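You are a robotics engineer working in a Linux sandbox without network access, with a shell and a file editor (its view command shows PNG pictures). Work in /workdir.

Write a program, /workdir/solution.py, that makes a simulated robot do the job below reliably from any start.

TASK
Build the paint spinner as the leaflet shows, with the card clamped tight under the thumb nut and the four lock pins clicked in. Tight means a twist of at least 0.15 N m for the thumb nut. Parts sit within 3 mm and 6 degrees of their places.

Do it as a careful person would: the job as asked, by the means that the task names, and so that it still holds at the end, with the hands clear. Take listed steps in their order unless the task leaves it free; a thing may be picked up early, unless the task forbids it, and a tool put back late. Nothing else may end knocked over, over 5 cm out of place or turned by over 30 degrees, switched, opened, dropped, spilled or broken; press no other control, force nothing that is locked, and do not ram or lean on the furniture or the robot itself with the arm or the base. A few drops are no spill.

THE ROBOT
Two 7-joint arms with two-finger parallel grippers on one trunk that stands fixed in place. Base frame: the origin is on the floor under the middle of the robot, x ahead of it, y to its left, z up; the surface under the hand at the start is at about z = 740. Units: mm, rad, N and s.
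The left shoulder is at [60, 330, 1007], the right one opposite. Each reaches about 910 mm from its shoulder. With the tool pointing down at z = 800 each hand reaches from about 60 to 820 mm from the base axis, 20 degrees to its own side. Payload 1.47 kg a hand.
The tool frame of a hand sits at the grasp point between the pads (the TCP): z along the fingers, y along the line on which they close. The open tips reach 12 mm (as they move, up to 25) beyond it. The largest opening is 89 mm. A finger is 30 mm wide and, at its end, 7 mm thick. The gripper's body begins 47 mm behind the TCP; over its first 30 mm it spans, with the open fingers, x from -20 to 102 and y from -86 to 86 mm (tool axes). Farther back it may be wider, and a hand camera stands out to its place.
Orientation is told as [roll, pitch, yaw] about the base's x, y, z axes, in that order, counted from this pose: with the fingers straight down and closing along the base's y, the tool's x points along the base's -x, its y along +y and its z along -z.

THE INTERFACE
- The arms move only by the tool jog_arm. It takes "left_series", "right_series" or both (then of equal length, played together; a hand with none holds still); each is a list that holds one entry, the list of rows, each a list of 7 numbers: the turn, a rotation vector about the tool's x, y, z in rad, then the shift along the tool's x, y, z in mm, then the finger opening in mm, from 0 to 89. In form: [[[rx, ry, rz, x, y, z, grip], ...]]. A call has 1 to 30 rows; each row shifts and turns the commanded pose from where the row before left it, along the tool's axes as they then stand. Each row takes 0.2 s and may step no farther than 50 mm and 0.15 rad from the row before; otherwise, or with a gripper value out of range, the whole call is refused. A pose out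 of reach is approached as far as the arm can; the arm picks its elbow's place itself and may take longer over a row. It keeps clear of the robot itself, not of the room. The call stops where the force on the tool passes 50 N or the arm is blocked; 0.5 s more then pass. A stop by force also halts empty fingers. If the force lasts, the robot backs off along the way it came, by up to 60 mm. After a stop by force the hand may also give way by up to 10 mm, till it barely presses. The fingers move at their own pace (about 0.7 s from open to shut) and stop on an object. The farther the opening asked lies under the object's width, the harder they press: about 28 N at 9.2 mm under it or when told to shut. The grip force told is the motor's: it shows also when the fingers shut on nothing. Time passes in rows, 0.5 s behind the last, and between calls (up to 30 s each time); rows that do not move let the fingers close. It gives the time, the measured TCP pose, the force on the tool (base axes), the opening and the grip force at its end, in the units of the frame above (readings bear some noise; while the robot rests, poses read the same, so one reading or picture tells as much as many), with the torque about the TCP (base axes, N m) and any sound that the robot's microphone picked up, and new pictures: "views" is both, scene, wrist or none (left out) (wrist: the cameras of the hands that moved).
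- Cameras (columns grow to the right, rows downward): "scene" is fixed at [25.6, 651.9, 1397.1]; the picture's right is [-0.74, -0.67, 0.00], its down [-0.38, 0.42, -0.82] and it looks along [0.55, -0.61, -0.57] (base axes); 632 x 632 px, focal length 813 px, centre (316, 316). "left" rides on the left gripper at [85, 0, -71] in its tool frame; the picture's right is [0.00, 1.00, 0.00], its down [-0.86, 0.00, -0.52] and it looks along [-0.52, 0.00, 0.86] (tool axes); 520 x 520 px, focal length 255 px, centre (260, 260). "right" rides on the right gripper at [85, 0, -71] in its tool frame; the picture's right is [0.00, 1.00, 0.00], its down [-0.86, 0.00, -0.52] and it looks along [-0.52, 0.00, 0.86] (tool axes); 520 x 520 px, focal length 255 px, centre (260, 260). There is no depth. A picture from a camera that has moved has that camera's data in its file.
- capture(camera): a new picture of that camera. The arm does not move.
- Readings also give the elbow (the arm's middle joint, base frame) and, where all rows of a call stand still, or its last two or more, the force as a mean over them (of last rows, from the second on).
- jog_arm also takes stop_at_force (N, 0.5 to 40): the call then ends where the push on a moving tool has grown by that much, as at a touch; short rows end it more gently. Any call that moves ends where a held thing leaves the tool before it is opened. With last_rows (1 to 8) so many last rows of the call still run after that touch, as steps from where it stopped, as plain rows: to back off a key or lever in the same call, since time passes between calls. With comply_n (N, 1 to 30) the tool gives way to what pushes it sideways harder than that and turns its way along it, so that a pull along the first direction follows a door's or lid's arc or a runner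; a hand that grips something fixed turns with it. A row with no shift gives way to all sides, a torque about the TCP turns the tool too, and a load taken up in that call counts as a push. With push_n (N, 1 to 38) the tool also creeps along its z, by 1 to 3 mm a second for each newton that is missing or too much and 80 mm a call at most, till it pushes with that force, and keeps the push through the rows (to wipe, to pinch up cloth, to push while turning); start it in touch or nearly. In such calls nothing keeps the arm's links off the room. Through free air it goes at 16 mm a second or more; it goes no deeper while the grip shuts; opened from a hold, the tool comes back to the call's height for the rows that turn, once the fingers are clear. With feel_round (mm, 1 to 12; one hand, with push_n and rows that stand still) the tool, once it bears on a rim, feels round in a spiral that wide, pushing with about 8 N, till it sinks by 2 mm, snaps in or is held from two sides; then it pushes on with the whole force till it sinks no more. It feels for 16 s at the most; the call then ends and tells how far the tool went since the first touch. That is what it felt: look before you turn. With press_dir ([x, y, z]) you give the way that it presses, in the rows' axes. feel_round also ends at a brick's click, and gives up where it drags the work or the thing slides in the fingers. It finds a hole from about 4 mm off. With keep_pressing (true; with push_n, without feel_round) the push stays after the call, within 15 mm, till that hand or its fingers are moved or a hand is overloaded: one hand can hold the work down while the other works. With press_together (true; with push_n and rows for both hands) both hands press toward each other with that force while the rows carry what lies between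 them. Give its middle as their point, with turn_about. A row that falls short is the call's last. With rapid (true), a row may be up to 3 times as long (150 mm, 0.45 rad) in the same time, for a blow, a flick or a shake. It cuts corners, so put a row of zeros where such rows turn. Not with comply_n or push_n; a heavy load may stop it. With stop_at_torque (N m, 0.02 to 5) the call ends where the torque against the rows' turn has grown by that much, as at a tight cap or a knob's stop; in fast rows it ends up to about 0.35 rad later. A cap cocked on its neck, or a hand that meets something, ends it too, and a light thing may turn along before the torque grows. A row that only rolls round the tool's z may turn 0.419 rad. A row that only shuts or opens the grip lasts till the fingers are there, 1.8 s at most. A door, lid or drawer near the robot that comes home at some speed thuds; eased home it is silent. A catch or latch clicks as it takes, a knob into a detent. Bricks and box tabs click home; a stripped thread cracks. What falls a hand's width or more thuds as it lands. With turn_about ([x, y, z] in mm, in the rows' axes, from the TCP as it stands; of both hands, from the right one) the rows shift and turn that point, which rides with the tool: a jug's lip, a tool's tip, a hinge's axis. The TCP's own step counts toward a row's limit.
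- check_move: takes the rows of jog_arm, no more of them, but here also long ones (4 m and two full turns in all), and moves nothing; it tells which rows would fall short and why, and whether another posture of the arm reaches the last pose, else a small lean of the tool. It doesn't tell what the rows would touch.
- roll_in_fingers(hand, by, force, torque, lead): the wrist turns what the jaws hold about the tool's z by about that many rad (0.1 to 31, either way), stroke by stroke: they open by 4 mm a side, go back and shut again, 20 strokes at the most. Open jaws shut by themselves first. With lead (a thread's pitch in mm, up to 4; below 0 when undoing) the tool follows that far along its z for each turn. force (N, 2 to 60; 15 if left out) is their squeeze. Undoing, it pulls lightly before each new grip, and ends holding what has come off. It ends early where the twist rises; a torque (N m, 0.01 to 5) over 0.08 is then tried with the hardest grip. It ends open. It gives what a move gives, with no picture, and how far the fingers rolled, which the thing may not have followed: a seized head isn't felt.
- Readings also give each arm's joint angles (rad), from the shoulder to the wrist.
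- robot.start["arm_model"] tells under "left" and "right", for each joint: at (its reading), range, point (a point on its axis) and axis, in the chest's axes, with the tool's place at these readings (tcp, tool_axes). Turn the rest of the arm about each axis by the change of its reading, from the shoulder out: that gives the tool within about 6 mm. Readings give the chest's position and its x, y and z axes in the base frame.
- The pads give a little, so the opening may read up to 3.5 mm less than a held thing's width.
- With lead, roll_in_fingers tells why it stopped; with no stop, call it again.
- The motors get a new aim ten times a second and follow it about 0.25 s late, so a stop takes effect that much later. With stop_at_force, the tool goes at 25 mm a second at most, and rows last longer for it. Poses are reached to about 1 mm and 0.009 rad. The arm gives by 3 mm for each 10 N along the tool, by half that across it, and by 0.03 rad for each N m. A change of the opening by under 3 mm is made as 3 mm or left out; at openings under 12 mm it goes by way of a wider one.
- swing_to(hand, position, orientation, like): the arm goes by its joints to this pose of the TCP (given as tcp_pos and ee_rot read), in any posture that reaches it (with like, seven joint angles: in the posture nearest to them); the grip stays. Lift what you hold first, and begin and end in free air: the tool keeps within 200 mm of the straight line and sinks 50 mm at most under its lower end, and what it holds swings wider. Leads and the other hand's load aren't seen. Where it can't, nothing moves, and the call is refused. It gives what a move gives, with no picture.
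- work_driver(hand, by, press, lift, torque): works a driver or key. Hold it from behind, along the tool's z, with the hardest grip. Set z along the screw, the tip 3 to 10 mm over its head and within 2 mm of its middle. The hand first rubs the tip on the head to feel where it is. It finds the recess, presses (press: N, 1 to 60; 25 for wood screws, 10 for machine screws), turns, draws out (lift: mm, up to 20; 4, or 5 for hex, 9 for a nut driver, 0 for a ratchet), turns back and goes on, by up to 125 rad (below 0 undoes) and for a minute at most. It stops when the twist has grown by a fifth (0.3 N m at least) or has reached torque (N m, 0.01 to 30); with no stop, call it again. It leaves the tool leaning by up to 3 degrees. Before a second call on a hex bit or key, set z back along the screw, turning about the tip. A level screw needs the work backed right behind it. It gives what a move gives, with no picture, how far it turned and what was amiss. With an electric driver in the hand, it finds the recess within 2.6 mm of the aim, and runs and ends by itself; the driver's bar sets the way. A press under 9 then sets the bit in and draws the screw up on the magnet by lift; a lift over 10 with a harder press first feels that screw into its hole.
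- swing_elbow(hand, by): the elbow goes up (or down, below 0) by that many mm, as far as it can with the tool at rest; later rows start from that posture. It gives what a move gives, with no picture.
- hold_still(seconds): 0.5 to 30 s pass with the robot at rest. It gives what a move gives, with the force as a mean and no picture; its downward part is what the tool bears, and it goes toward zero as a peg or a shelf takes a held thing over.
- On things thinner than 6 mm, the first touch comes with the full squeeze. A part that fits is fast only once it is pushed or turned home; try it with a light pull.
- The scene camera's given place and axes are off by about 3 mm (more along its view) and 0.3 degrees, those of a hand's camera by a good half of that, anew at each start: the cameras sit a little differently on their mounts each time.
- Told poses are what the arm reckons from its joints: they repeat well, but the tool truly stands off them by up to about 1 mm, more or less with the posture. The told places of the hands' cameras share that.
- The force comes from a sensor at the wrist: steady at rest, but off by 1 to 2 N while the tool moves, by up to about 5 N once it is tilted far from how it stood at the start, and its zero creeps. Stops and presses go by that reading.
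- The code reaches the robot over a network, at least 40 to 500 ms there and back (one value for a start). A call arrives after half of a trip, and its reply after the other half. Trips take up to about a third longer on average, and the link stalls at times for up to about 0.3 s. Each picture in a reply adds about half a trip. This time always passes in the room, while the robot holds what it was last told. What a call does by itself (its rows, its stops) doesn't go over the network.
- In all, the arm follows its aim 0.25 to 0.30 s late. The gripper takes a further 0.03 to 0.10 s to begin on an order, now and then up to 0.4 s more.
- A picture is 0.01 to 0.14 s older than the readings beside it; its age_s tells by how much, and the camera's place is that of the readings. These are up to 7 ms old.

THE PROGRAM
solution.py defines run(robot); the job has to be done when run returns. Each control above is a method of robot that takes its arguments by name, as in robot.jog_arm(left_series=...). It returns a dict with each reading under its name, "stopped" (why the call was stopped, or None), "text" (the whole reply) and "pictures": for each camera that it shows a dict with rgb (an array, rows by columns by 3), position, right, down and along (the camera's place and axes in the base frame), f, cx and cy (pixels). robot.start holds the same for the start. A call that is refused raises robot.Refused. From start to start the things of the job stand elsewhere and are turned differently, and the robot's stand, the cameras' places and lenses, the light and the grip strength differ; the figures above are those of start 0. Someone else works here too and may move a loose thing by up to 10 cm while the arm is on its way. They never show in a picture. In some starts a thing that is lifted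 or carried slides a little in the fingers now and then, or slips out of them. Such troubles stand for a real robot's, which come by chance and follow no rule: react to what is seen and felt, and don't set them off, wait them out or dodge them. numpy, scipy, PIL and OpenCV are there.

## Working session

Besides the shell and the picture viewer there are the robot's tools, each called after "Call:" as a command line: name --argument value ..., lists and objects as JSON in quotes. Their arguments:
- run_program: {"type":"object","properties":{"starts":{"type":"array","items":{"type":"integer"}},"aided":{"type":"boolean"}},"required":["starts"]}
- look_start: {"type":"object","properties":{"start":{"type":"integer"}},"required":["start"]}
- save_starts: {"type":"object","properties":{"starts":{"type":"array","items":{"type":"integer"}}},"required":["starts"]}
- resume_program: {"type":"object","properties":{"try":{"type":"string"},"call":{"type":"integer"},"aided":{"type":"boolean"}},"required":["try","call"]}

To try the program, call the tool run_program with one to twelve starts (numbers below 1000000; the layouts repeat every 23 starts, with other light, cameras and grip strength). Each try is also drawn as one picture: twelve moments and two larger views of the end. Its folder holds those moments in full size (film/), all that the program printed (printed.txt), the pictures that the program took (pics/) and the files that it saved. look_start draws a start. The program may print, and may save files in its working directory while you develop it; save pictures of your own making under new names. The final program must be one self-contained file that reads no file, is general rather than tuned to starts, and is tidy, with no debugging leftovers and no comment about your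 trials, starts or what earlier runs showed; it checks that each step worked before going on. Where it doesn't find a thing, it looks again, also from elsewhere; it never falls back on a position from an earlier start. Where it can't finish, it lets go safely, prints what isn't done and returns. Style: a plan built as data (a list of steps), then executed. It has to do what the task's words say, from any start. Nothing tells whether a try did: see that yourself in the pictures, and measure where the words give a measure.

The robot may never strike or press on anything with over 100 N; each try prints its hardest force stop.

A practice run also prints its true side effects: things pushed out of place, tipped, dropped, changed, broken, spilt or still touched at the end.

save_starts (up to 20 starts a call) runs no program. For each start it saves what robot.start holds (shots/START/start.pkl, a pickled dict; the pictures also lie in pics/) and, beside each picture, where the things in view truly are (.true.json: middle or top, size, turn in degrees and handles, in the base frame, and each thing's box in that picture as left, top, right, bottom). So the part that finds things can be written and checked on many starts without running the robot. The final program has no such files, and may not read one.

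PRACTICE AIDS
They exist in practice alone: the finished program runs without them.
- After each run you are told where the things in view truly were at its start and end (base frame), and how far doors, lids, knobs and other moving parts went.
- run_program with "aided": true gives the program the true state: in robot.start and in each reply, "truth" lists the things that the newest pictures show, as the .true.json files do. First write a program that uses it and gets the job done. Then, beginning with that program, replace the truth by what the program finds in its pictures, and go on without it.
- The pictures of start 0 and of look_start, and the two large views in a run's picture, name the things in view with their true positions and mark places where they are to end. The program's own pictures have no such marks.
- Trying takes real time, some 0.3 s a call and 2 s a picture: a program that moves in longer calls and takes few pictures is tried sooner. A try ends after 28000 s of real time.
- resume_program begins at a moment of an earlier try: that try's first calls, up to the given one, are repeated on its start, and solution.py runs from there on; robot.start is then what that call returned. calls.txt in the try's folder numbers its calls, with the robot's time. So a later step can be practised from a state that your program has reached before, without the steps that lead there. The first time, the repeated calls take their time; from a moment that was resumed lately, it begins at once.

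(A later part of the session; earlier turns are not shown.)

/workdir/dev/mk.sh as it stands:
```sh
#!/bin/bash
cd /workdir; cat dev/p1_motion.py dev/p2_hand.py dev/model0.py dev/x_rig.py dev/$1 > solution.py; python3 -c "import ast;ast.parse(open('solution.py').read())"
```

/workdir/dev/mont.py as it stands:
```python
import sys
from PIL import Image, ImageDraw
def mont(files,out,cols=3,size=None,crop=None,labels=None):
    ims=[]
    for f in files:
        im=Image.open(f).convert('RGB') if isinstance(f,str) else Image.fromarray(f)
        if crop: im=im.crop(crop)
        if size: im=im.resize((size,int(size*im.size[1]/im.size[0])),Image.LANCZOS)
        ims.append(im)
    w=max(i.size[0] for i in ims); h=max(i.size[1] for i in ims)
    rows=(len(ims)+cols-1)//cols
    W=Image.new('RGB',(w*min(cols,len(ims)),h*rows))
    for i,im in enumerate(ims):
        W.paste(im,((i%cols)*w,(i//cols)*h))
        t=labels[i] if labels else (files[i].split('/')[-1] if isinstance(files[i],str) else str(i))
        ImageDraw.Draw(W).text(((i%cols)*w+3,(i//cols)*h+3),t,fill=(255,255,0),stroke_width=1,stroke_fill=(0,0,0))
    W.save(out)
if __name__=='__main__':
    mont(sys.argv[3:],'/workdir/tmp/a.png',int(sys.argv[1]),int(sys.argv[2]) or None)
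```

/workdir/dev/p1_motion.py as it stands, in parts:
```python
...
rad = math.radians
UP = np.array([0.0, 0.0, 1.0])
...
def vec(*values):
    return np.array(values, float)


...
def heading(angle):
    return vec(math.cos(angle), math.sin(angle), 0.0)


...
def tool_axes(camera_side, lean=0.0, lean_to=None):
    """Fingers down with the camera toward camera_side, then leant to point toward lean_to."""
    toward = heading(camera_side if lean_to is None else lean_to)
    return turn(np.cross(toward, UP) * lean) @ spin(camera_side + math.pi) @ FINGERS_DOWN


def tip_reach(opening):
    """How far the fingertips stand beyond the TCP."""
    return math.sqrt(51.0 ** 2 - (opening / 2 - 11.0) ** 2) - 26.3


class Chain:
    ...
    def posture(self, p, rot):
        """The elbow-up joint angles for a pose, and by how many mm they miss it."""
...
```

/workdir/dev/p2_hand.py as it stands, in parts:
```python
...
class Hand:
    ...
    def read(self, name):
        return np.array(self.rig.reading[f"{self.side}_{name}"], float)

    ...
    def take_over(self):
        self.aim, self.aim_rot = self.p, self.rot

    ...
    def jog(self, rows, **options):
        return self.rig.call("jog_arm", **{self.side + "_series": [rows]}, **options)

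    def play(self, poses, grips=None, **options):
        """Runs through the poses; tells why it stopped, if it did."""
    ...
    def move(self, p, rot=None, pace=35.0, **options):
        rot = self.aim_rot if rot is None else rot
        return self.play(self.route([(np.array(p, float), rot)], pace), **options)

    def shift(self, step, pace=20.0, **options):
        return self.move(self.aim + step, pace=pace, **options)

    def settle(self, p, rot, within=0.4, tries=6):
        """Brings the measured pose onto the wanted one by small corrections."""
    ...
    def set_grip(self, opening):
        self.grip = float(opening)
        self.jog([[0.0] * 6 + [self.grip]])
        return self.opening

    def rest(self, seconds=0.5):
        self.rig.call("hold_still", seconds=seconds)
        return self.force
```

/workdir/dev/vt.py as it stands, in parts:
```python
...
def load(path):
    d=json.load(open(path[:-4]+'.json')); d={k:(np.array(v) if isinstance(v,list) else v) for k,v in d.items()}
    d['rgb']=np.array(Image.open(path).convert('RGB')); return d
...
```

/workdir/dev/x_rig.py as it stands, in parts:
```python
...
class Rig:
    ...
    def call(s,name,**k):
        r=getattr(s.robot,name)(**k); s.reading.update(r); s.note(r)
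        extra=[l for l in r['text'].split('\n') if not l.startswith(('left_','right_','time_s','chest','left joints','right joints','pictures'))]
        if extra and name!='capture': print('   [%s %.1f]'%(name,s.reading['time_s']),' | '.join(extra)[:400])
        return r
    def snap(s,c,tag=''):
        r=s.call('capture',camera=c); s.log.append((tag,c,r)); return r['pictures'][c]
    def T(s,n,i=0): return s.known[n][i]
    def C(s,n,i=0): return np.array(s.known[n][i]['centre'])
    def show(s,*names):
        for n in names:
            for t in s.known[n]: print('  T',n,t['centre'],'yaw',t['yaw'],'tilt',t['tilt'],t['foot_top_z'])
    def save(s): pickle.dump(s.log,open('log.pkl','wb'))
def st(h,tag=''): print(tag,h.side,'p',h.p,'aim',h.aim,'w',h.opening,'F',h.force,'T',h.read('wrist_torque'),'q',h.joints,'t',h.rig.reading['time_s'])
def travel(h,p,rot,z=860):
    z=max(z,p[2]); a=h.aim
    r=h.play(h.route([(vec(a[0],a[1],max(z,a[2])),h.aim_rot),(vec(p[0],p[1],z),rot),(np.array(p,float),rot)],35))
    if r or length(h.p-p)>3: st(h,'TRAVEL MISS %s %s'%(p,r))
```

```bash
cd /workdir; cut -c1-220 runs/007_start0/printed.txt | head -30
```

```text
   [jog_arm 12.8] stopped in row 6 (left hand): the force on the tool changed by as much as was asked; the commanded pose now lies on the row's line, as far along as the tool got
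touch 89: tip 12.10 model 12.15 left p [620.  130.5 752.1] aim [620.  130.5 752.1] w 88.8 F [ 0.1  0.2 -0.1] T [-0.02  0.02  0.  ] q [ 0.67  0.74 -0.39  1.68  0.37  0.79  0.41] t 12.8
   [jog_arm 19.1] stopped in row 7 (left hand): the force on the tool changed by as much as was asked; the commanded pose now lies on the row's line, as far along as the tool got
touch 60: tip 20.90 model 21.03 left p [619.8 130.2 760.9] aim [619.8 130.2 760.9] w 60.0 F [0.  0.1 0.3] T [-0.01  0.02  0.  ] q [ 0.67  0.73 -0.39  1.69  0.36  0.8   0.42] t 19.1
   [jog_arm 24.8] stopped in row 6 (left hand): the force on the tool changed by as much as was asked; the commanded pose now lies on the row's line, as far along as the tool got
touch 30: tip 24.80 model 24.54 left p [620.1 129.9 764.8] aim [620.1 129.9 764.8] w 30.0 F [ 0.3 -0.2  0.9] T [ 0.01 -0.03  0.  ] q [ 0.67  0.72 -0.39  1.68  0.35  0.81  0.43] t 24.8
   [jog_arm 30.7] stopped in row 7 (left hand): the force on the tool changed by as much as was asked; the commanded pose now lies on the row's line, as far along as the tool got
touch 15: tip 25.10 model 24.58 left p [620.1 130.  765.1] aim [620.1 130.  765.1] w 14.8 F [0.2 0.2 0.2] T [-0.01  0.02  0.  ] q [ 0.67  0.72 -0.38  1.69  0.35  0.81  0.43] t 30.7
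   [jog_arm 36.4] stopped in row 7 (left hand): the force on the tool changed by as much as was asked; the commanded pose now lies on the row's line, as far along as the tool got
touch 0: tip 24.30 model 23.50 left p [620.9 130.  764.3] aim [620.9 130.  764.3] w 0.0 F [-0.2  0.3  0.3] T [-0.03 -0.03 -0.01] q [ 0.66  0.72 -0.38  1.68  0.34  0.8   0.43] t 36.4
base grip left p [697.6 -12.6 790.4] aim [698.06 -12.31 790.48] w 36.0 F [-0.7 -1.1 -0.3] T [ 0.17 -0.13 -0.03] q [ 0.68  0.98 -0.27  1.16  0.19  0.83  0.29] t 43.9
above left p [614.7  59.8 792.8] aim [615.01  60.   793.48] w 36.0 F [ 0.1  0.3 -7.1] T [-0.04  0.04 -0.01] q [ 0.81  0.63 -0.37  1.8   0.21  0.57  0.36] t 47.9
   [jog_arm 49.8] stopped in row 7 (left hand): the force on the tool changed by as much as was asked; the commanded pose now lies on the row's line, as far along as the tool got
down left p [615.2  60.3 790.2] aim [615.2  60.3 790.2] w 36.0 F [ 0.1  0.2 -5.8] T [-0.05  0.01  0.01] q [ 0.81  0.64 -0.37  1.8   0.21  0.57  0.36] t 49.8
  T spinner base [620.0, 60.0, 768.0] yaw 0.0 tilt 0 [740.0, 796.0]
tub grip left p [673.6 247.7 776.6] aim [673.78 247.86 776.  ] w 5.2 F [ 0.  -0.4  0. ] T [ 0.08 -0.03 -0.02] q [ 0.2   0.73 -0.08  1.56  0.07  0.85 -1.64] t 59.8
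tub lifted left p [673.4 247.8 806.7] aim [673.78 247.86 806.  ] w 5.2 F [ 0.   0.2 -1.4] T [-0.02  0.06 -0.01] q [ 0.2   0.68 -0.08  1.55  0.06  0.92 -1.63] t 61.9
  T drip tub [737.0, 238.0, 785.0] yaw -9.0 tilt 0 [770.0, 800.0]
  T drip tub [621.0, 59.0, 816.0] yaw 0.0 tilt 0 [801.0, 832.0]
  T spinner base [620.0, 60.0, 768.0] yaw 0.0 tilt 0 [740.0, 796.0]
  T drip tub [621.0, 60.0, 792.0] yaw 0.0 tilt 1 [776.0, 808.0]
  T spinner base [620.0, 60.0, 768.0] yaw 0.0 tilt 0 [740.0, 796.0]
   [jog_arm 72.3] stopped in row 6 (left hand): the force on the tool changed by as much as was asked; the commanded pose now lies on the row's line, as far along as the tool got
tub down left p [557.4  60.3 808.1] aim [557.4  60.3 808.1] w 5.2 F [-0.6  0.7 -0.7] T [-0.05  0.09  0.  ] q [ 0.53  0.51 -0.04  1.82  0.03  0.81 -1.1 ] t 72.3
  T drip tub [621.0, 60.0, 786.0] yaw 0.0 tilt 1 [771.0, 802.0]
  T spinner base [620.0, 60.0, 768.0] yaw 0.0 tilt 0 [740.0, 796.0]
  T drip tub [620.0, 60.0, 777.0] yaw 0.0 tilt 0 [762.0, 792.0]
  T spinner base [620.0, 60.0, 768.0] yaw 0.0 tilt 0 [740.0, 796.0]
bearing grip right p [594.3 -88.4 766.8] aim [594.  -88.  766.5] w 23.6 F [-0.6  0.2 -0.1] T [-0.05 -0.08  0.  ] q [ 1.09  0.86 -0.82  1.69  0.76  0.94 -1.6 ] t 86.1
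  T thrust bearing [620.0, 60.0, 804.0] yaw -36.0 tilt 0 [799.0, 809.0]
```

```bash
cd /workdir; sed -i 's/return math.sqrt(51.0 \*\* 2 - (opening \/ 2 - 11.0) \*\* 2) - 26.3/return math.sqrt(55.0 ** 2 - (opening \/ 2 - 9.5) ** 2) - 30.0/' dev/p1_motion.py; tail -2 runs/007_start0/calls.txt; python3 - <<'EOF'
import sys,pickle; sys.path.insert(0,'dev')
from mont import mont
L=pickle.load(open('runs/007_start0/log.pkl','rb'))
L=[l for l in L if l[0] in ('base','tub pre','tub held','tub high','tub low','tub done','bearing held','bearing hover','bearing done','platter held','platter hover','platter done')]
mont([r['pictures'][c]['rgb'] for t,c,r in L],'tmp/a.png',4,450,labels=[l[0] for l in L])
EOF
```

```text
102 126.7 s jog_arm
103 126.7 s capture
```

View /workdir/tmp/a.png

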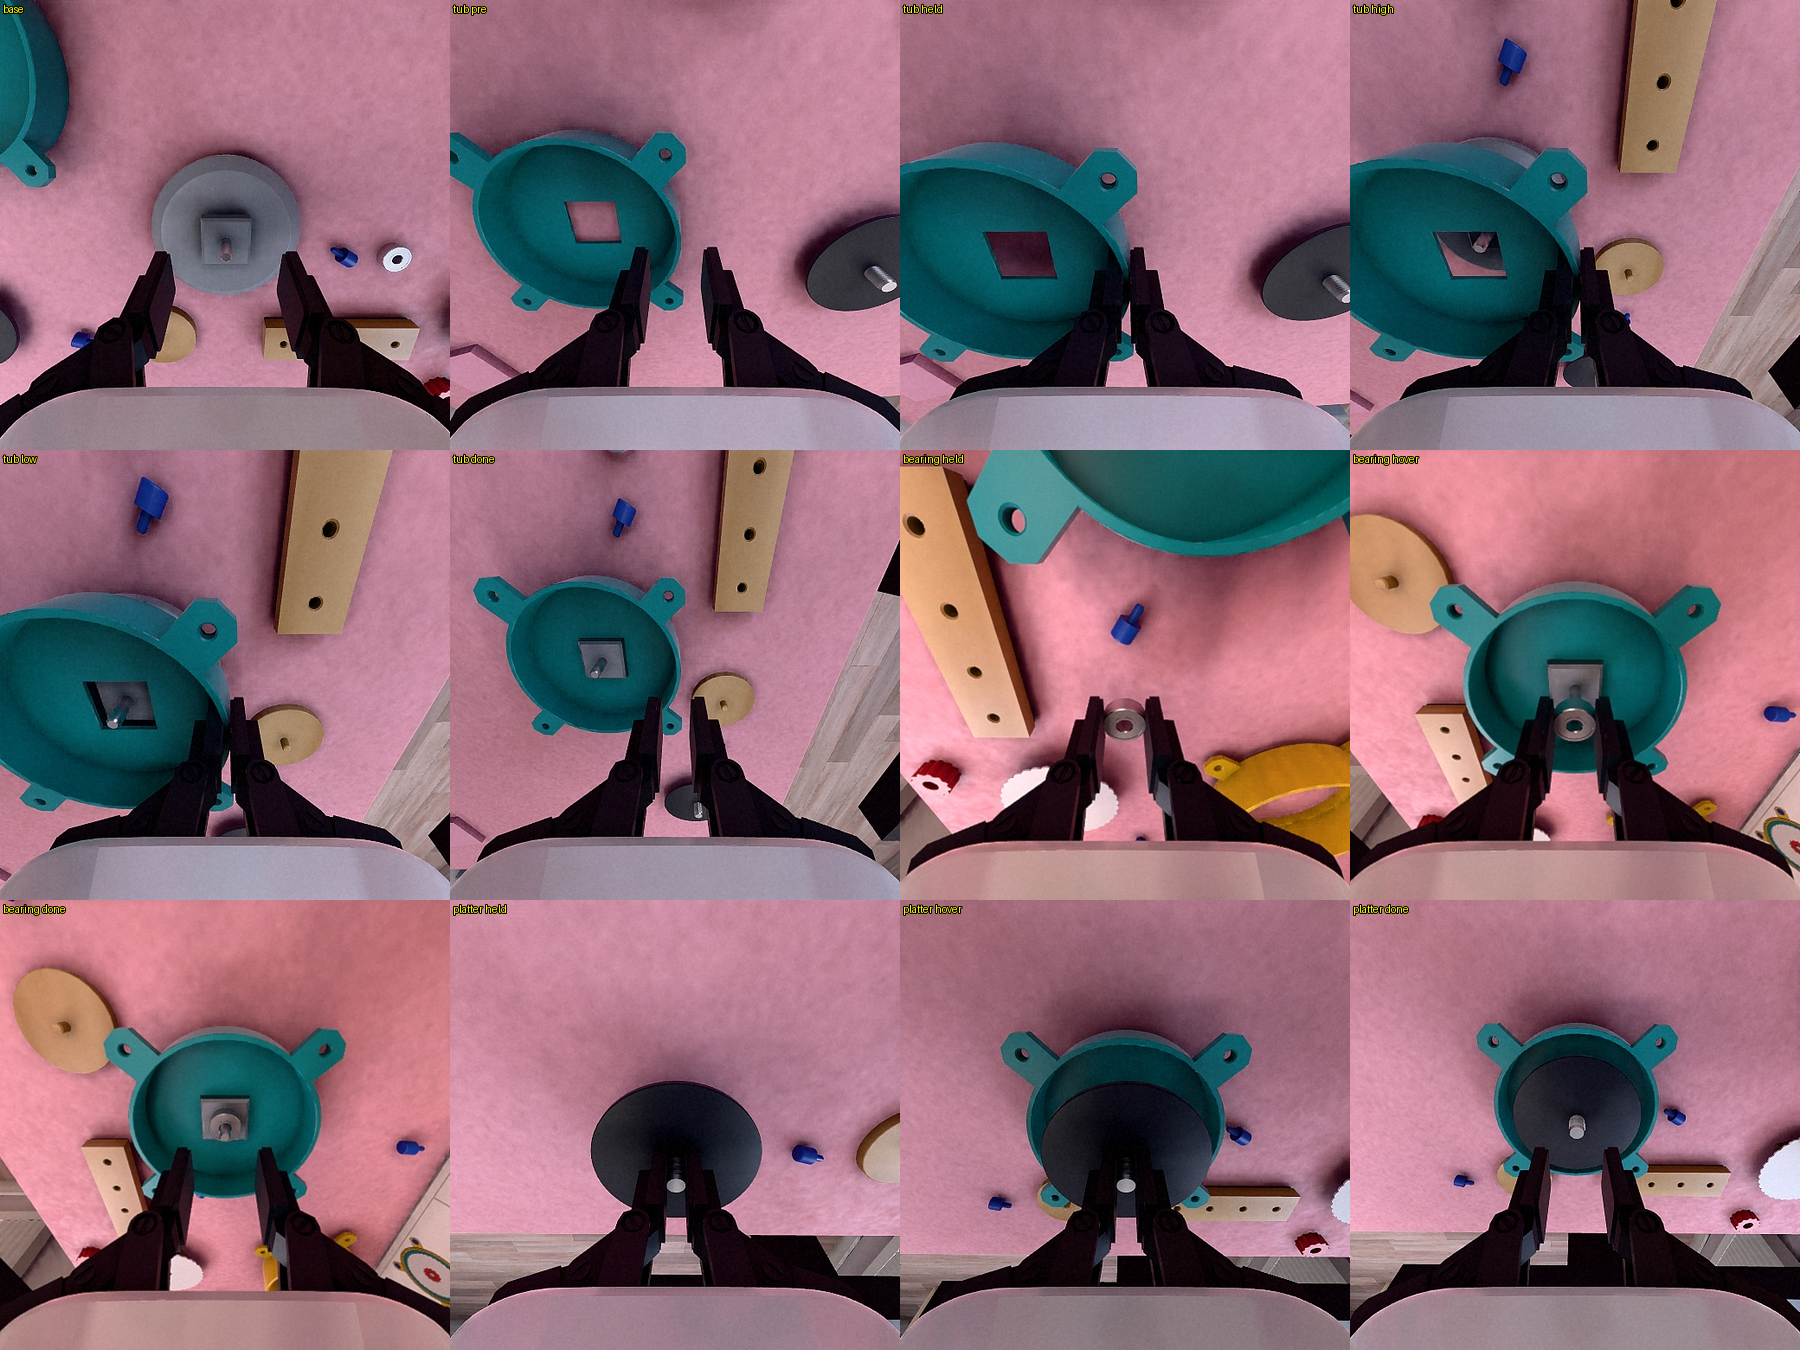

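```bash
cd /workdir; cat >> dev/x_rig.py <<'EOF'
def flat_axes(azimuth, dip, camera_left):
    """closing axis in the vertical plane; camera to the left or right of the approach"""
    return tool_axes(azimuth+(math.pi/2 if camera_left else -math.pi/2), math.pi/2-dip, azimuth)
EOF
cat > dev/e5.py <<'EOF'
def run(robot):
    g=Rig(robot); L,R=g.hands['left'],g.hands['right']
    g.snap('scene'); W=g.C('spinner base'); c=g.C('spin card'); az=rad(g.T('spin card')['yaw']+180)
    az=rad(70); az=rad(g.T('spin card')['yaw']+180)
    d=heading(az); w=20.; R.set_grip(w)
    def pose(edge,dip,depth,w):
        rot=flat_axes(az,dip,False); z=rot[:,2]; n=math.sin(dip)*d+math.cos(dip)*UP
        return edge+z*(depth-tip_reach(w))+n*w/2,rot
    edge=vec(c[0],c[1],758)-51.5*d
    p,rot=pose(edge-1.5*UP,rad(34),13,w)
    print(R.chain.posture(p,rot))
    travel(R,p-25*d+15*UP,rot); st(R,'pre'); R.move(p-22*d,pace=10,stop_at_force=3); R.settle(p-22*d,rot); g.snap('right','pre')
    travel(L,vec(c[0]+20,c[1]+130,860),tool_axes(rad(90)+0.3)); g.snap('left','pre')
    R.move(p,pace=4,stop_at_force=3); st(R,'in'); g.snap('right','in'); g.show('spin card','card rest')
    poses=[]
    for t in np.linspace(0.1,1,10):
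        hgt=-1.5+t*26; a=math.asin(max(hgt,0)/75.5)
        poses.append(pose(edge+hgt*UP+d*75.5*(1-math.cos(a)),rad(34-15*t),13,w))
    R.play(poses); st(R,'scooped'); g.snap('right','scooped'); g.show('spin card','card rest')
    R.set_grip(0); st(R,'shut'); g.snap('right','shut'); g.snap('left','shut'); g.show('spin card','card rest')
    R.shift(30*UP); rot=flat_axes(az,rad(10),False); R.move(R.aim+20*UP,rot); g.snap('left','held'); g.snap('right','held');  g.show('spin card','card rest')
    off=R.rot.T@(g.C('spin card')-R.p); print('off',off)
    travel(L,vec(W[0],W[1]+70,880),tool_axes(rad(90)))
    az2=rad(90); rot=flat_axes(az2,rad(10),False); p=vec(W[0],W[1],740+78+8)-rot@off
    R.move(R.aim+(p[2]+10-R.aim[2])*UP); R.move(p+10*UP,rot,pace=20); R.settle(p,rot); st(R,'hover'); g.snap('left','hover'); g.snap('right','hover'); g.snap('scene','hover'); g.show('spin card','spinner platter')
    R.shift(-17*UP,pace=1.5,stop_at_force=2); st(R,'down'); g.snap('left','down'); g.snap('right','down'); g.show('spin card','spinner platter')
    R.set_grip(13); g.show('spin card'); R.shift(-30*heading(az2),pace=4); g.snap('left','done'); g.show('spin card','spinner platter','spinner base')
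    R.shift(-30*heading(az2)+60*UP)
    g.save()
EOF
dev/mk.sh e5.py
```

```text
(no output)
```

Call:
resume_program --try "007_start0" --call 103 --aided true

```text
start 0: the program ran to its end; ended at 166 s after 39 calls; force stops 0; side effects: none; picture: runs/008_start0/film.png
truly, at the start (base frame, mm): spinner base middle [703.0, -13.0, 768.0], turned -8.0 degrees; drip tub middle [736.0, 238.0, 755.0], turned -9.0 degrees; thrust bearing middle [594.0, -88.0, 745.0], turned -36.0 degrees; spinner platter middle [525.0, 309.0, 757.0], turned 142.0 degrees; spin card middle [536.0, -204.0, 759.0], turned -71.0 degrees; splash collar middle [743.0, -207.0, 759.0], turned -75.0 degrees; thumb nut middle [425.0, -183.0, 747.0], turned -18.0 degrees; lock pin middle [597.0, -41.0, 747.0], turned 59.0 degrees; lock pin middle [804.0, 14.0, 747.0], turned -4.0 degrees; lock pin middle [611.0, -310.0, 747.0], turned 108.0 degrees; lock pin middle [499.0, 202.0, 747.0], turned -105.0 degrees; platter rest middle [505.0, 125.0, 749.0], turned -90.0 degrees; card rest middle [536.0, -204.0, 749.0], turned -71.0 degrees; pin holder middle [505.0, -50.0, 748.0], turned -90.0 degrees
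truly, at the end (base frame, mm): spinner base middle [620.0, 60.0, 768.0], turned 0.0 degrees; drip tub middle [620.0, 60.0, 777.0], turned 0.0 degrees; spinner platter middle [620.0, 61.0, 801.0], turned 142.0 degrees; spin card middle [620.0, 61.0, 802.0], turned -89.0 degrees; splash collar middle [743.0, -207.0, 759.0], turned -75.0 degrees; thumb nut middle [425.0, -183.0, 747.0], turned -18.0 degrees; lock pin middle [597.0, -41.0, 747.0], turned 59.0 degrees; lock pin middle [804.0, 14.0, 747.0], turned -4.0 degrees; lock pin middle [611.0, -310.0, 747.0], turned 108.0 degrees; lock pin middle [499.0, 202.0, 747.0], turned -105.0 degrees; platter rest middle [505.0, 125.0, 749.0], turned -90.0 degrees; pin holder middle [505.0, -50.0, 748.0], turned -90.0 degrees; card rest middle [536.0, -204.0, 749.0], turned -71.0 degrees; spinner leaflet middle [946.0, -50.0, 873.0], turned -89.0 degrees
(array([-0.2 ,  0.78,  0.01,  1.68,  0.81,  1.4 , -0.98]), 0.00048654487223891905)
pre right p [ 562.6 -280.7  786.6] aim [ 562.32 -280.45  786.5 ] w 19.6 F [-0.7  0.4 -1. ] T [ 0.07 -0.01 -0.08] q [ 0.26  0.93 -0.68  1.58  1.17  1.77 -1.14] t 131.1
in right p [ 553.8 -256.9  771.3] aim [ 554.18 -256.81  771.5 ] w 19.6 F [-0.1 -0.3 -0.6] T [ 0.08  0.02 -0.03] q [ 0.32  0.92 -0.68  1.64  1.2   1.72 -1.15] t 139.3
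  T spin card [536.0, -204.0, 759.0] yaw -71.0 tilt 0 [758.0, 759.0]
  T card rest [536.0, -204.0, 749.0] yaw -71.0 tilt 0 [740.0, 758.0]
scooped right p [ 554.1 -256.8  796.1] aim [ 554.07 -256.48  795.86] w 19.6 F [-0.6 -0.3 -1.6] T [ 0.2   0.04 -0.11] q [ 0.14  1.   -0.57  1.5   1.24  1.95 -1.13] t 142.0
  T spin card [533.0, -195.0, 764.0] yaw -70.0 tilt 19 [746.0, 782.0]
  T card rest [536.0, -204.0, 749.0] yaw -71.0 tilt 0 [740.0, 758.0]
shut right p [ 554.1 -256.9  796. ] aim [ 554.07 -256.48  795.86] w 1.6 F [-0.4 -0.2 -1.4] T [ 0.19  0.05 -0.07] q [ 0.14  1.01 -0.57  1.5   1.24  1.95 -1.13] t 143.3
  T spin card [533.0, -194.0, 766.0] yaw -70.0 tilt 27 [741.0, 790.0]
  T card rest [536.0, -204.0, 749.0] yaw -71.0 tilt 0 [740.0, 758.0]
  T spin card [531.0, -190.0, 828.0] yaw -70.0 tilt 18 [811.0, 844.0]
  T card rest [536.0, -204.0, 749.0] yaw -71.0 tilt 0 [740.0, 758.0]
off [-0.07  6.36 72.32]
hover right p [620.5  -9.9 844.9] aim [619.58  -9.62 844.7 ] w 1.6 F [-0.2 -0.2 -1.2] T [ 0.15  0.   -0.04] q [ 0.45  0.86 -0.37  1.67  1.79  1.53 -0.88] t 157.8
  T spin card [620.0, 61.0, 828.0] yaw -89.0 tilt 16 [813.0, 843.0]
  T spinner platter [620.0, 60.0, 801.0] yaw 142.0 tilt 0 [784.0, 818.0]
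down right p [619.9 -11.  828.1] aim [619.58  -9.62 827.7 ] w 1.6 F [ 0.  -0.6 -0.7] T [ 0.09  0.   -0.05] q [ 0.44  0.89 -0.36  1.66  1.79  1.53 -0.89] t 161.2
  T spin card [620.0, 62.0, 816.0] yaw -89.0 tilt 10 [805.0, 826.0]
  T spinner platter [620.0, 61.0, 801.0] yaw 142.0 tilt 0 [784.0, 818.0]
  T spin card [620.0, 61.0, 810.0] yaw -89.0 tilt 10 [800.0, 820.0]
  T spin card [620.0, 61.0, 802.0] yaw -89.0 tilt 0 [801.0, 802.0]
  T spinner platter [620.0, 61.0, 801.0] yaw 142.0 tilt 0 [784.0, 818.0]
  T spinner base [620.0, 60.0, 768.0] yaw 0.0 tilt 0 [740.0, 796.0]
```

```bash
cd /workdir; cat > dev/showlog.py <<'EOF'
import sys,pickle; sys.path.insert(0,'/workdir/dev')
from mont import mont
L=pickle.load(open(f'/workdir/runs/{sys.argv[1]}/log.pkl','rb'))
sel=sys.argv[4:] 
L=[l for l in L if l[0] and (not sel or l[0] in sel or l[0]+':'+l[1] in sel)]
mont([r['pictures'][c]['rgb'] for t,c,r in L],'/workdir/tmp/a.png',int(sys.argv[2]),int(sys.argv[3]),labels=[l[0]+':'+l[1] for l in L])
EOF
python3 dev/showlog.py 008_start0 4 450 pre:left in scooped shut held hover:left hover:scene down done; tail -1 runs/008_start0/calls.txt
```

```text
142 166.1 s jog_arm
```

View /workdir/tmp/a.png

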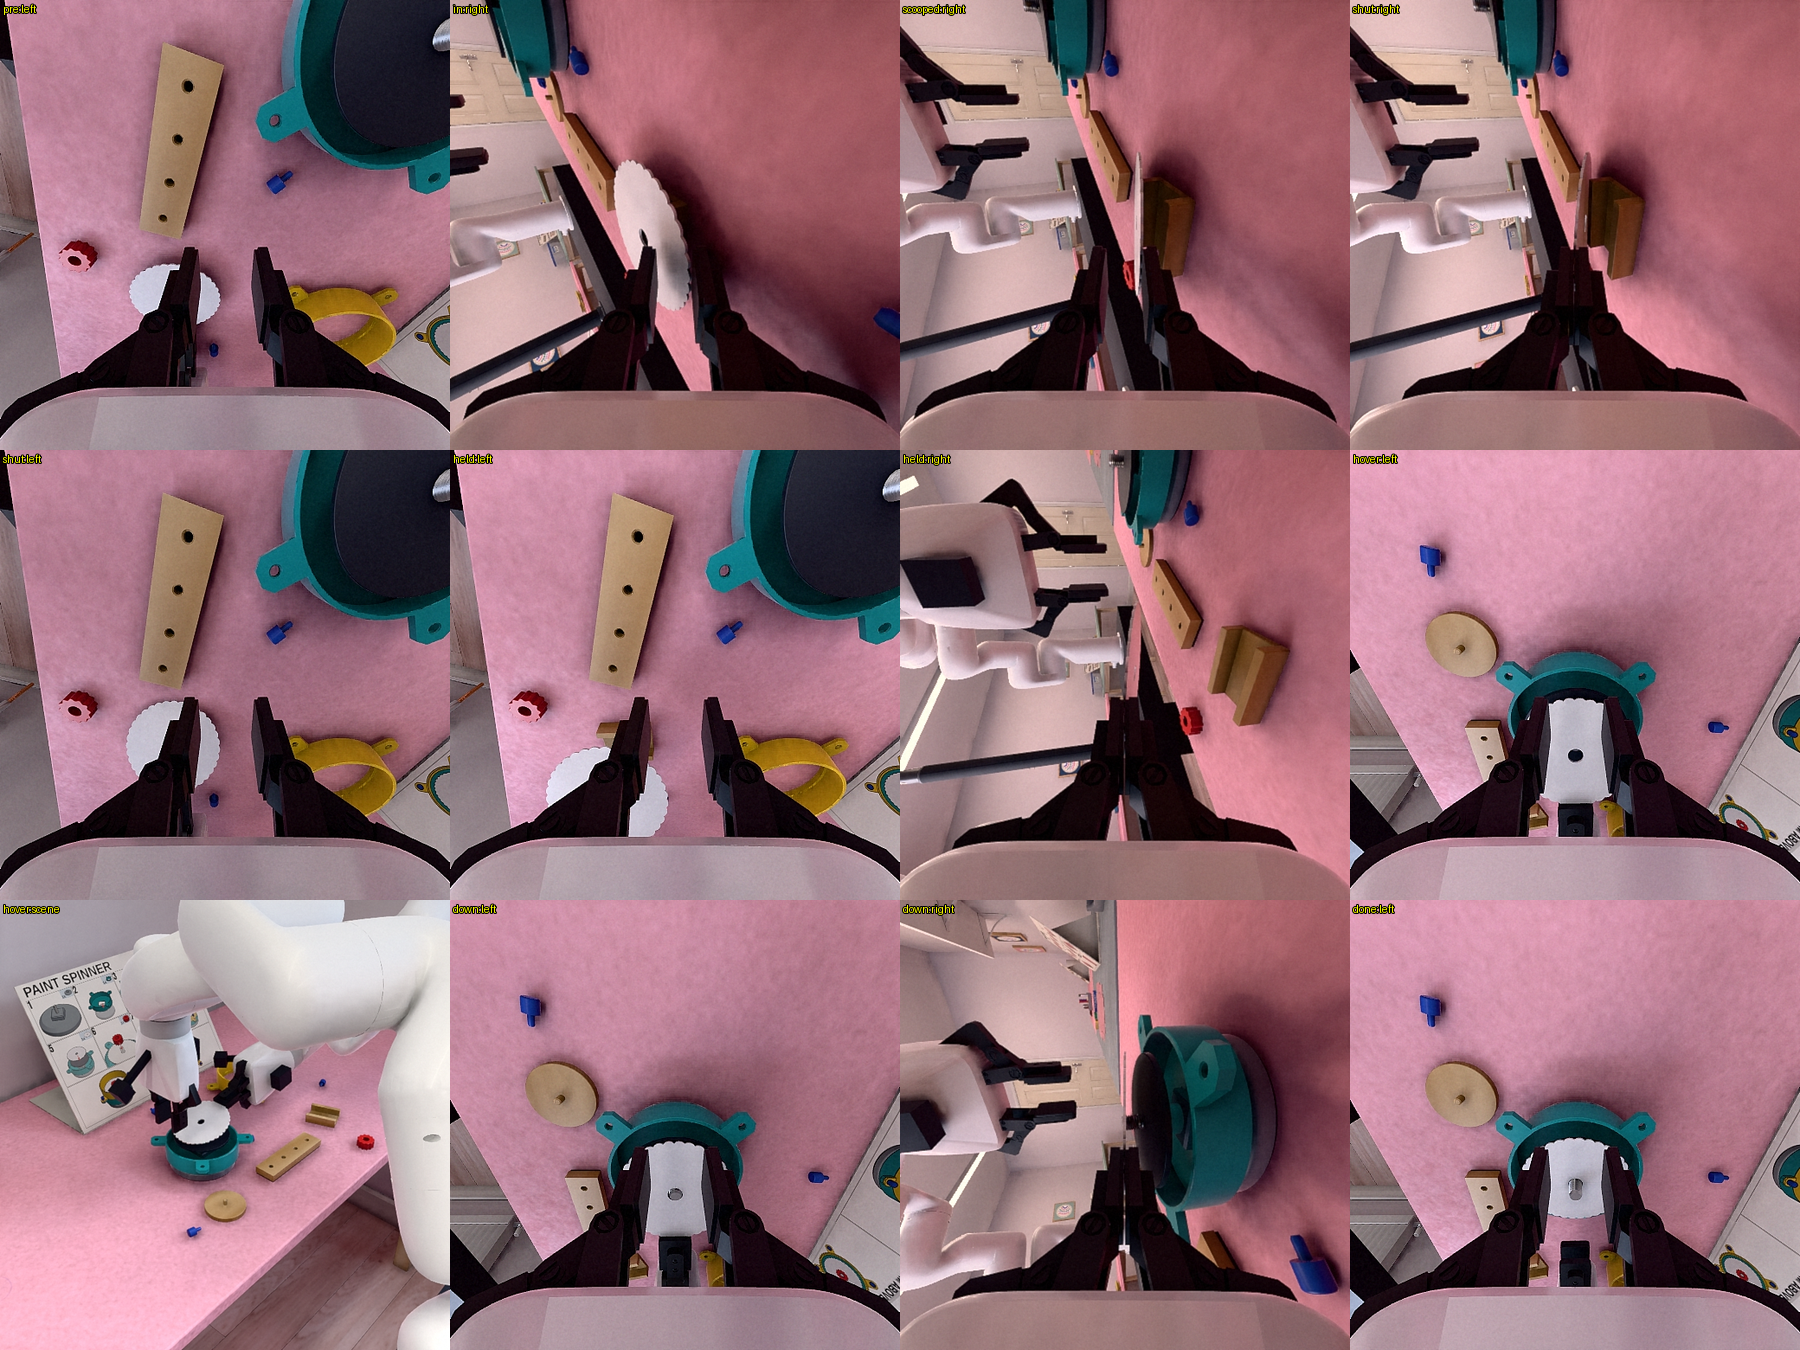

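```bash
cd /workdir; cat > dev/e6.py <<'EOF'
def run(robot):
    g=Rig(robot); L,R=g.hands['left'],g.hands['right']
    g.snap('scene'); W=g.C('spinner base'); c=g.C('spin card')
    az=rad(g.T('spin card')['yaw']+180)
    d=heading(az); w=20.; R.set_grip(w)
    def pose(edge,dip,depth,w):
        rot=flat_axes(az,dip,False); z=rot[:,2]; n=math.sin(dip)*d+math.cos(dip)*UP
        return edge+z*(depth-tip_reach(w))+n*w/2,rot
    edge=vec(c[0],c[1],758)-51.5*d
    p,rot=pose(edge-1.0*UP,rad(34),16,w)
    travel(R,p-25*d+15*UP,rot); R.move(p-22*d,pace=10,stop_at_force=3); R.settle(p-22*d,rot)
    R.move(p,pace=4,stop_at_force=3); st(R,'in'); g.snap('right','in'); g.show('spin card','card rest')
    R.set_grip(0); st(R,'shut'); g.snap('right','shut'); g.show('spin card','card rest')
    p0=R.aim
    for i in range(1,5):
        R.move(p0+7*i*UP,flat_axes(az,rad(34-4*i),False),pace=4); st(R,'up'); g.snap('right','up%d'%i); g.show('spin card','card rest')
    R.shift(30*UP); rot=flat_axes(az,rad(10),False); R.move(R.aim+20*UP,rot); g.snap('right','held');  g.show('spin card','card rest')
    off=R.rot.T@(g.C('spin card')-R.p); print('off',off)
    R.rest(10); g.snap('right'); off=R.rot.T@(g.C('spin card')-R.p); print('off',off)
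    g.save()
EOF
dev/mk.sh e6.py
```

```text
(no output)
```

Call:
resume_program --try "007_start0" --call 103 --aided true

```text
start 0: the program ran to its end; ended at 153 s after 22 calls; force stops 0; side effects: spinner card is still touched; picture: runs/009_start0/film.png
truly, at the start (base frame, mm): spinner base middle [703.0, -13.0, 768.0], turned -8.0 degrees; drip tub middle [736.0, 238.0, 755.0], turned -9.0 degrees; thrust bearing middle [594.0, -88.0, 745.0], turned -36.0 degrees; spinner platter middle [525.0, 309.0, 757.0], turned 142.0 degrees; spin card middle [536.0, -204.0, 759.0], turned -71.0 degrees; splash collar middle [743.0, -207.0, 759.0], turned -75.0 degrees; thumb nut middle [425.0, -183.0, 747.0], turned -18.0 degrees; lock pin middle [597.0, -41.0, 747.0], turned 59.0 degrees; lock pin middle [804.0, 14.0, 747.0], turned -4.0 degrees; lock pin middle [611.0, -310.0, 747.0], turned 108.0 degrees; lock pin middle [499.0, 202.0, 747.0], turned -105.0 degrees; platter rest middle [505.0, 125.0, 749.0], turned -90.0 degrees; card rest middle [536.0, -204.0, 749.0], turned -71.0 degrees; pin holder middle [505.0, -50.0, 748.0], turned -90.0 degrees
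truly, at the end (base frame, mm): spinner base middle [620.0, 60.0, 768.0], turned 0.0 degrees; drip tub middle [620.0, 60.0, 777.0], turned 0.0 degrees; thrust bearing middle [620.0, 60.0, 779.0], turned -36.0 degrees; spinner platter middle [620.0, 60.0, 801.0], turned 142.0 degrees; spin card middle [534.0, -199.0, 838.0], turned -70.0 degrees; splash collar middle [743.0, -207.0, 759.0], turned -75.0 degrees; thumb nut middle [425.0, -183.0, 747.0], turned -18.0 degrees; lock pin middle [597.0, -41.0, 747.0], turned 59.0 degrees; lock pin middle [499.0, 202.0, 747.0], turned -105.0 degrees; card rest middle [536.0, -207.0, 749.0], turned -70.0 degrees; pin holder middle [505.0, -50.0, 748.0], turned -90.0 degrees; platter rest middle [505.0, 125.0, 749.0], turned -90.0 degrees; spinner leaflet middle [946.0, -50.0, 873.0], turned -89.0 degrees
in right p [ 552.9 -254.5  770.6] aim [ 553.37 -254.46  770.32] w 19.6 F [-0.1 -0.3 -0.6] T [ 0.08  0.02 -0.03] q [ 0.32  0.92 -0.68  1.65  1.2   1.72 -1.15] t 134.9
  T spin card [536.0, -204.0, 759.0] yaw -71.0 tilt 0 [758.0, 759.0]
  T card rest [536.0, -204.0, 749.0] yaw -71.0 tilt 0 [740.0, 758.0]
shut right p [ 553.6 -254.4  773.9] aim [ 553.37 -254.46  770.32] w 8.8 F [-1.3 -0.4  4.5] T [ 0.5   0.18 -0.03] q [ 0.31  0.92 -0.67  1.64  1.2   1.73 -1.15] t 136.0
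  T spin card [535.0, -201.0, 761.0] yaw -70.0 tilt 6 [755.0, 767.0]
  T card rest [536.0, -204.0, 749.0] yaw -71.0 tilt 0 [740.0, 758.0]
up right p [ 553.7 -254.5  779.9] aim [ 553.37 -254.46  777.32] w 5.2 F [-0.1  0.6  3.8] T [ 0.42  0.18 -0.1 ] q [ 0.26  0.94 -0.64  1.6   1.21  1.8  -1.15] t 137.3
  T spin card [535.0, -201.0, 763.0] yaw -70.0 tilt 12 [752.0, 775.0]
  T card rest [536.0, -204.0, 749.0] yaw -71.0 tilt 0 [740.0, 758.0]
up right p [ 553.2 -253.6  787.5] aim [ 553.37 -254.46  784.32] w 2.8 F [-0.9  1.   3.4] T [ 0.52  0.18 -0.11] q [ 0.22  0.96 -0.62  1.57  1.22  1.86 -1.14] t 138.4
  T spin card [535.0, -201.0, 766.0] yaw -70.0 tilt 20 [748.0, 784.0]
  T card rest [536.0, -205.0, 749.0] yaw -70.0 tilt 0 [740.0, 758.0]
up right p [ 552.9 -255.1  791.9] aim [ 553.37 -254.46  791.32] w 1.6 F [-0.5  0.2 -1.2] T [ 0.11  0.02 -0.05] q [ 0.18  0.98 -0.59  1.54  1.23  1.9  -1.14] t 139.5
  T spin card [535.0, -203.0, 770.0] yaw -70.0 tilt 22 [750.0, 790.0]
  T card rest [536.0, -207.0, 749.0] yaw -70.0 tilt 0 [740.0, 758.0]
up right p [ 553.6 -254.8  798.9] aim [ 553.37 -254.46  798.32] w 1.6 F [-0.4  0.2 -1.3] T [ 0.13  0.04 -0.05] q [ 0.13  1.   -0.56  1.5   1.24  1.96 -1.13] t 140.6
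  T spin card [535.0, -201.0, 781.0] yaw -70.0 tilt 18 [764.0, 798.0]
  T card rest [536.0, -207.0, 749.0] yaw -70.0 tilt 0 [740.0, 758.0]
  T spin card [534.0, -199.0, 838.0] yaw -70.0 tilt 10 [828.0, 848.0]
  T card rest [536.0, -207.0, 749.0] yaw -70.0 tilt 0 [740.0, 758.0]
off [-0.05  0.34 59.84]
off [-0.15  0.05 59.78]
```

```bash
cd /workdir; cat > dev/e7.py <<'EOF'
def run(robot):
    g=Rig(robot); L,R=g.hands['left'],g.hands['right']
    g.snap('scene'); W=g.C('spinner base')
    R.shift(100*UP); travel(R,vec(600,-480,900),tool_axes(0),900)
    c=g.C('thumb nut'); L.set_grip(55); rot=tool_axes(0); p=vec(c[0],c[1],740+3+25)
    travel(L,p+30*UP,rot,880); g.snap('left','nut pre'); L.move(p,pace=10); L.set_grip(0); st(L,'nut grip'); L.shift(40*UP); g.snap('left','nut held'); g.show('thumb nut')
    off=L.rot.T@(g.C('thumb nut')-L.p); print(off)
    rot=tool_axes(rad(60)); p=vec(W[0],W[1],740+78+3+3+25); travel(L,p,rot,880); L.settle(p,rot); g.snap('left','nut hover'); g.show('thumb nut','spinner platter')
    L.shift(-10*UP,pace=1,stop_at_force=3); st(L,'nut down'); g.snap('left','nut down'); g.show('thumb nut','spinner platter')
    for i in range(2):
        r=g.call('roll_in_fingers',hand='left',by=6.0,lead=1.75); st(L,'rolled'); g.snap('left','rolled'); g.show('thumb nut','spinner platter','spin card','spinner base')
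    g.save()
EOF
dev/mk.sh e7.py
```

```text
(no output)
```

Call:
resume_program --try "008_start0" --call 142 --aided true

```text
start 0: the program ran to its end; ended at 235 s after 19 calls; force stops 0; side effects: none; picture: runs/010_start0/film.png
truly, at the start (base frame, mm): spinner base middle [703.0, -13.0, 768.0], turned -8.0 degrees; drip tub middle [736.0, 238.0, 755.0], turned -9.0 degrees; thrust bearing middle [594.0, -88.0, 745.0], turned -36.0 degrees; spinner platter middle [525.0, 309.0, 757.0], turned 142.0 degrees; spin card middle [536.0, -204.0, 759.0], turned -71.0 degrees; splash collar middle [743.0, -207.0, 759.0], turned -75.0 degrees; thumb nut middle [425.0, -183.0, 747.0], turned -18.0 degrees; lock pin middle [597.0, -41.0, 747.0], turned 59.0 degrees; lock pin middle [804.0, 14.0, 747.0], turned -4.0 degrees; lock pin middle [611.0, -310.0, 747.0], turned 108.0 degrees; lock pin middle [499.0, 202.0, 747.0], turned -105.0 degrees; platter rest middle [505.0, 125.0, 749.0], turned -90.0 degrees; card rest middle [536.0, -204.0, 749.0], turned -71.0 degrees; pin holder middle [505.0, -50.0, 748.0], turned -90.0 degrees
truly, at the end (base frame, mm): spinner base middle [620.0, 60.0, 768.0], turned 0.0 degrees; drip tub middle [620.0, 60.0, 777.0], turned 0.0 degrees; spinner platter middle [620.0, 60.0, 801.0], turned 178.0 degrees; spin card middle [619.0, 60.0, 802.0], turned -53.0 degrees; splash collar middle [743.0, -207.0, 759.0], turned -75.0 degrees; thumb nut middle [620.0, 60.0, 820.0], turned 75.0 degrees; lock pin middle [597.0, -41.0, 747.0], turned 59.0 degrees; lock pin middle [804.0, 14.0, 747.0], turned -4.0 degrees; lock pin middle [611.0, -310.0, 747.0], turned 108.0 degrees; lock pin middle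 [499.0, 202.0, 747.0], turned -105.0 degrees; platter rest middle [505.0, 125.0, 749.0], turned -90.0 degrees; pin holder middle [505.0, -50.0, 748.0], turned -90.0 degrees; card rest middle [536.0, -204.0, 749.0], turned -71.0 degrees; spinner leaflet middle [946.0, -50.0, 873.0], turned -89.0 degrees
nut grip left p [ 424.6 -182.9  768.6] aim [ 425. -183.  768.] w 31.6 F [-0.1 -0.1 -0.6] T [ 0.03 -0.02 -0.01] q [ 0.77  0.79  0.24  1.49 -0.22  0.88  1.08] t 178.9
  T thumb nut [424.0, -183.0, 787.0] yaw -18.0 tilt 0 [780.0, 795.0]
[ 0.04  0.21 21.2 ]
  T thumb nut [620.0, 60.0, 828.0] yaw 42.0 tilt 0 [821.0, 836.0]
  T spinner platter [620.0, 61.0, 801.0] yaw 142.0 tilt 0 [784.0, 818.0]
   [jog_arm 187.2] stopped in row 10 (left hand): the force on the tool changed by as much as was asked; the commanded pose now lies on the row's line, as far along as the tool got
nut down left p [620.4  59.9 841.6] aim [620.4  59.9 841.6] w 31.6 F [ 0.1 -0.4  0. ] T [ 0.04 -0.02  0.  ] q [ 0.46  0.64 -0.01  1.51  0.01  1.    1.49] t 187.2
  T thumb nut [620.0, 60.0, 820.0] yaw 42.0 tilt 0 [813.0, 828.0]
  T spinner platter [620.0, 60.0, 801.0] yaw 142.0 tilt 0 [784.0, 818.0]
   [roll_in_fingers 206.6] fingers rolled: 6.004 | strokes: 3
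rolled left p [620.4  60.4 841.3] aim [620.4  59.9 841.6] w 47.6 F [ 0.1 -0.1 -0.3] T [ 0.01  0.02 -0.01] q [ 0.1   0.69  0.46  1.49 -0.34  1.03 -1.17] t 206.6
  T thumb nut [621.0, 60.0, 820.0] yaw 58.0 tilt 0 [813.0, 828.0]
  T spinner platter [621.0, 60.0, 801.0] yaw 161.0 tilt 0 [784.0, 818.0]
  T spin card [621.0, 60.0, 802.0] yaw -70.0 tilt 0 [801.0, 803.0]
  T spinner base [620.0, 60.0, 768.0] yaw 0.0 tilt 0 [740.0, 796.0]
   [roll_in_fingers 235.4] fingers rolled: 6.004 | strokes: 4
rolled left p [619.6  60.1 841.4] aim [620.4  59.9 841.6] w 47.6 F [ 0.2 -0.2 -0.4] T [ 0.04  0.02 -0.01] q [ 0.17  0.67  0.36  1.5  -0.27  1.02 -0.93] t 235.4
  T thumb nut [620.0, 60.0, 820.0] yaw 75.0 tilt 0 [813.0, 828.0]
  T spinner platter [620.0, 60.0, 801.0] yaw 178.0 tilt 0 [784.0, 818.0]
  T spin card [619.0, 60.0, 802.0] yaw -53.0 tilt 0 [801.0, 802.0]
  T spinner base [620.0, 60.0, 768.0] yaw 0.0 tilt 0 [740.0, 796.0]
```

```bash
cd /workdir; cat > dev/e8.py <<'EOF'
def run(robot):
    g=Rig(robot); L,R=g.hands['left'],g.hands['right']
    g.snap('scene'); W=g.C('spinner base'); st(L)
    L.shift(40*UP); L.set_grip(40); L.move(L.aim,tool_axes(rad(170))); L.settle(vec(620,60,841.5),L.aim_rot); st(L)
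    R.set_grip(0); az=rad(90); d=heading(az); dip=rad(16); rot=flat_axes(az,dip,False); n=math.sin(dip)*d+math.cos(dip)*UP
    corner=vec(W[0],W[1],801.5)-44.5*d
    p=corner+6.5*n-24.3*rot[:,2]
    travel(R,p-50*d+15*UP,rot,900); R.move(p+7*UP,pace=10,stop_at_force=4); R.settle(p+7*UP,rot); st(R,'above'); R.rest()
    R.shift(-12*UP,pace=1,stop_at_force=3); st(R,'touch'); print(R.p-p)
    R.jog([[0,0,0,0,0,0,0]]*8,push_n=14.,press_dir=[float(v) for v in R.rot.T@-UP],keep_pressing=True); st(R,'press'); R.rest(1); st(R,'press')
    g.snap('scene','hold'); g.snap('right','hold'); g.snap('left','hold'); g.show('thumb nut','spinner platter','spin card','spinner base')
    for i in range(22):
        L.set_grip(0); t0=L.read('wrist_torque')
        r=L.jog([[0,0,0.3,0,0,0,0]]*9,stop_at_torque=0.1); L.take_over(); st(L,'turned'); print('    dT',L.read('wrist_torque')-t0,'R F',R.force)
        g.show('thumb nut','spinner platter')
        if r['stopped']: break
        L.set_grip(39)
        L.jog([[0,0,-0.3,0,0,0,39]]*9); L.take_over(); L.settle(vec(620,60,841.5-0.75*(i+1)),tool_axes(rad(170)),within=0.6)
    g.snap('scene','end'); g.snap('right','end'); g.snap('left','end'); g.show('thumb nut','spinner platter','spin card','spinner base')
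    g.save()
EOF
dev/mk.sh e8.py
```

```text
(no output)
```

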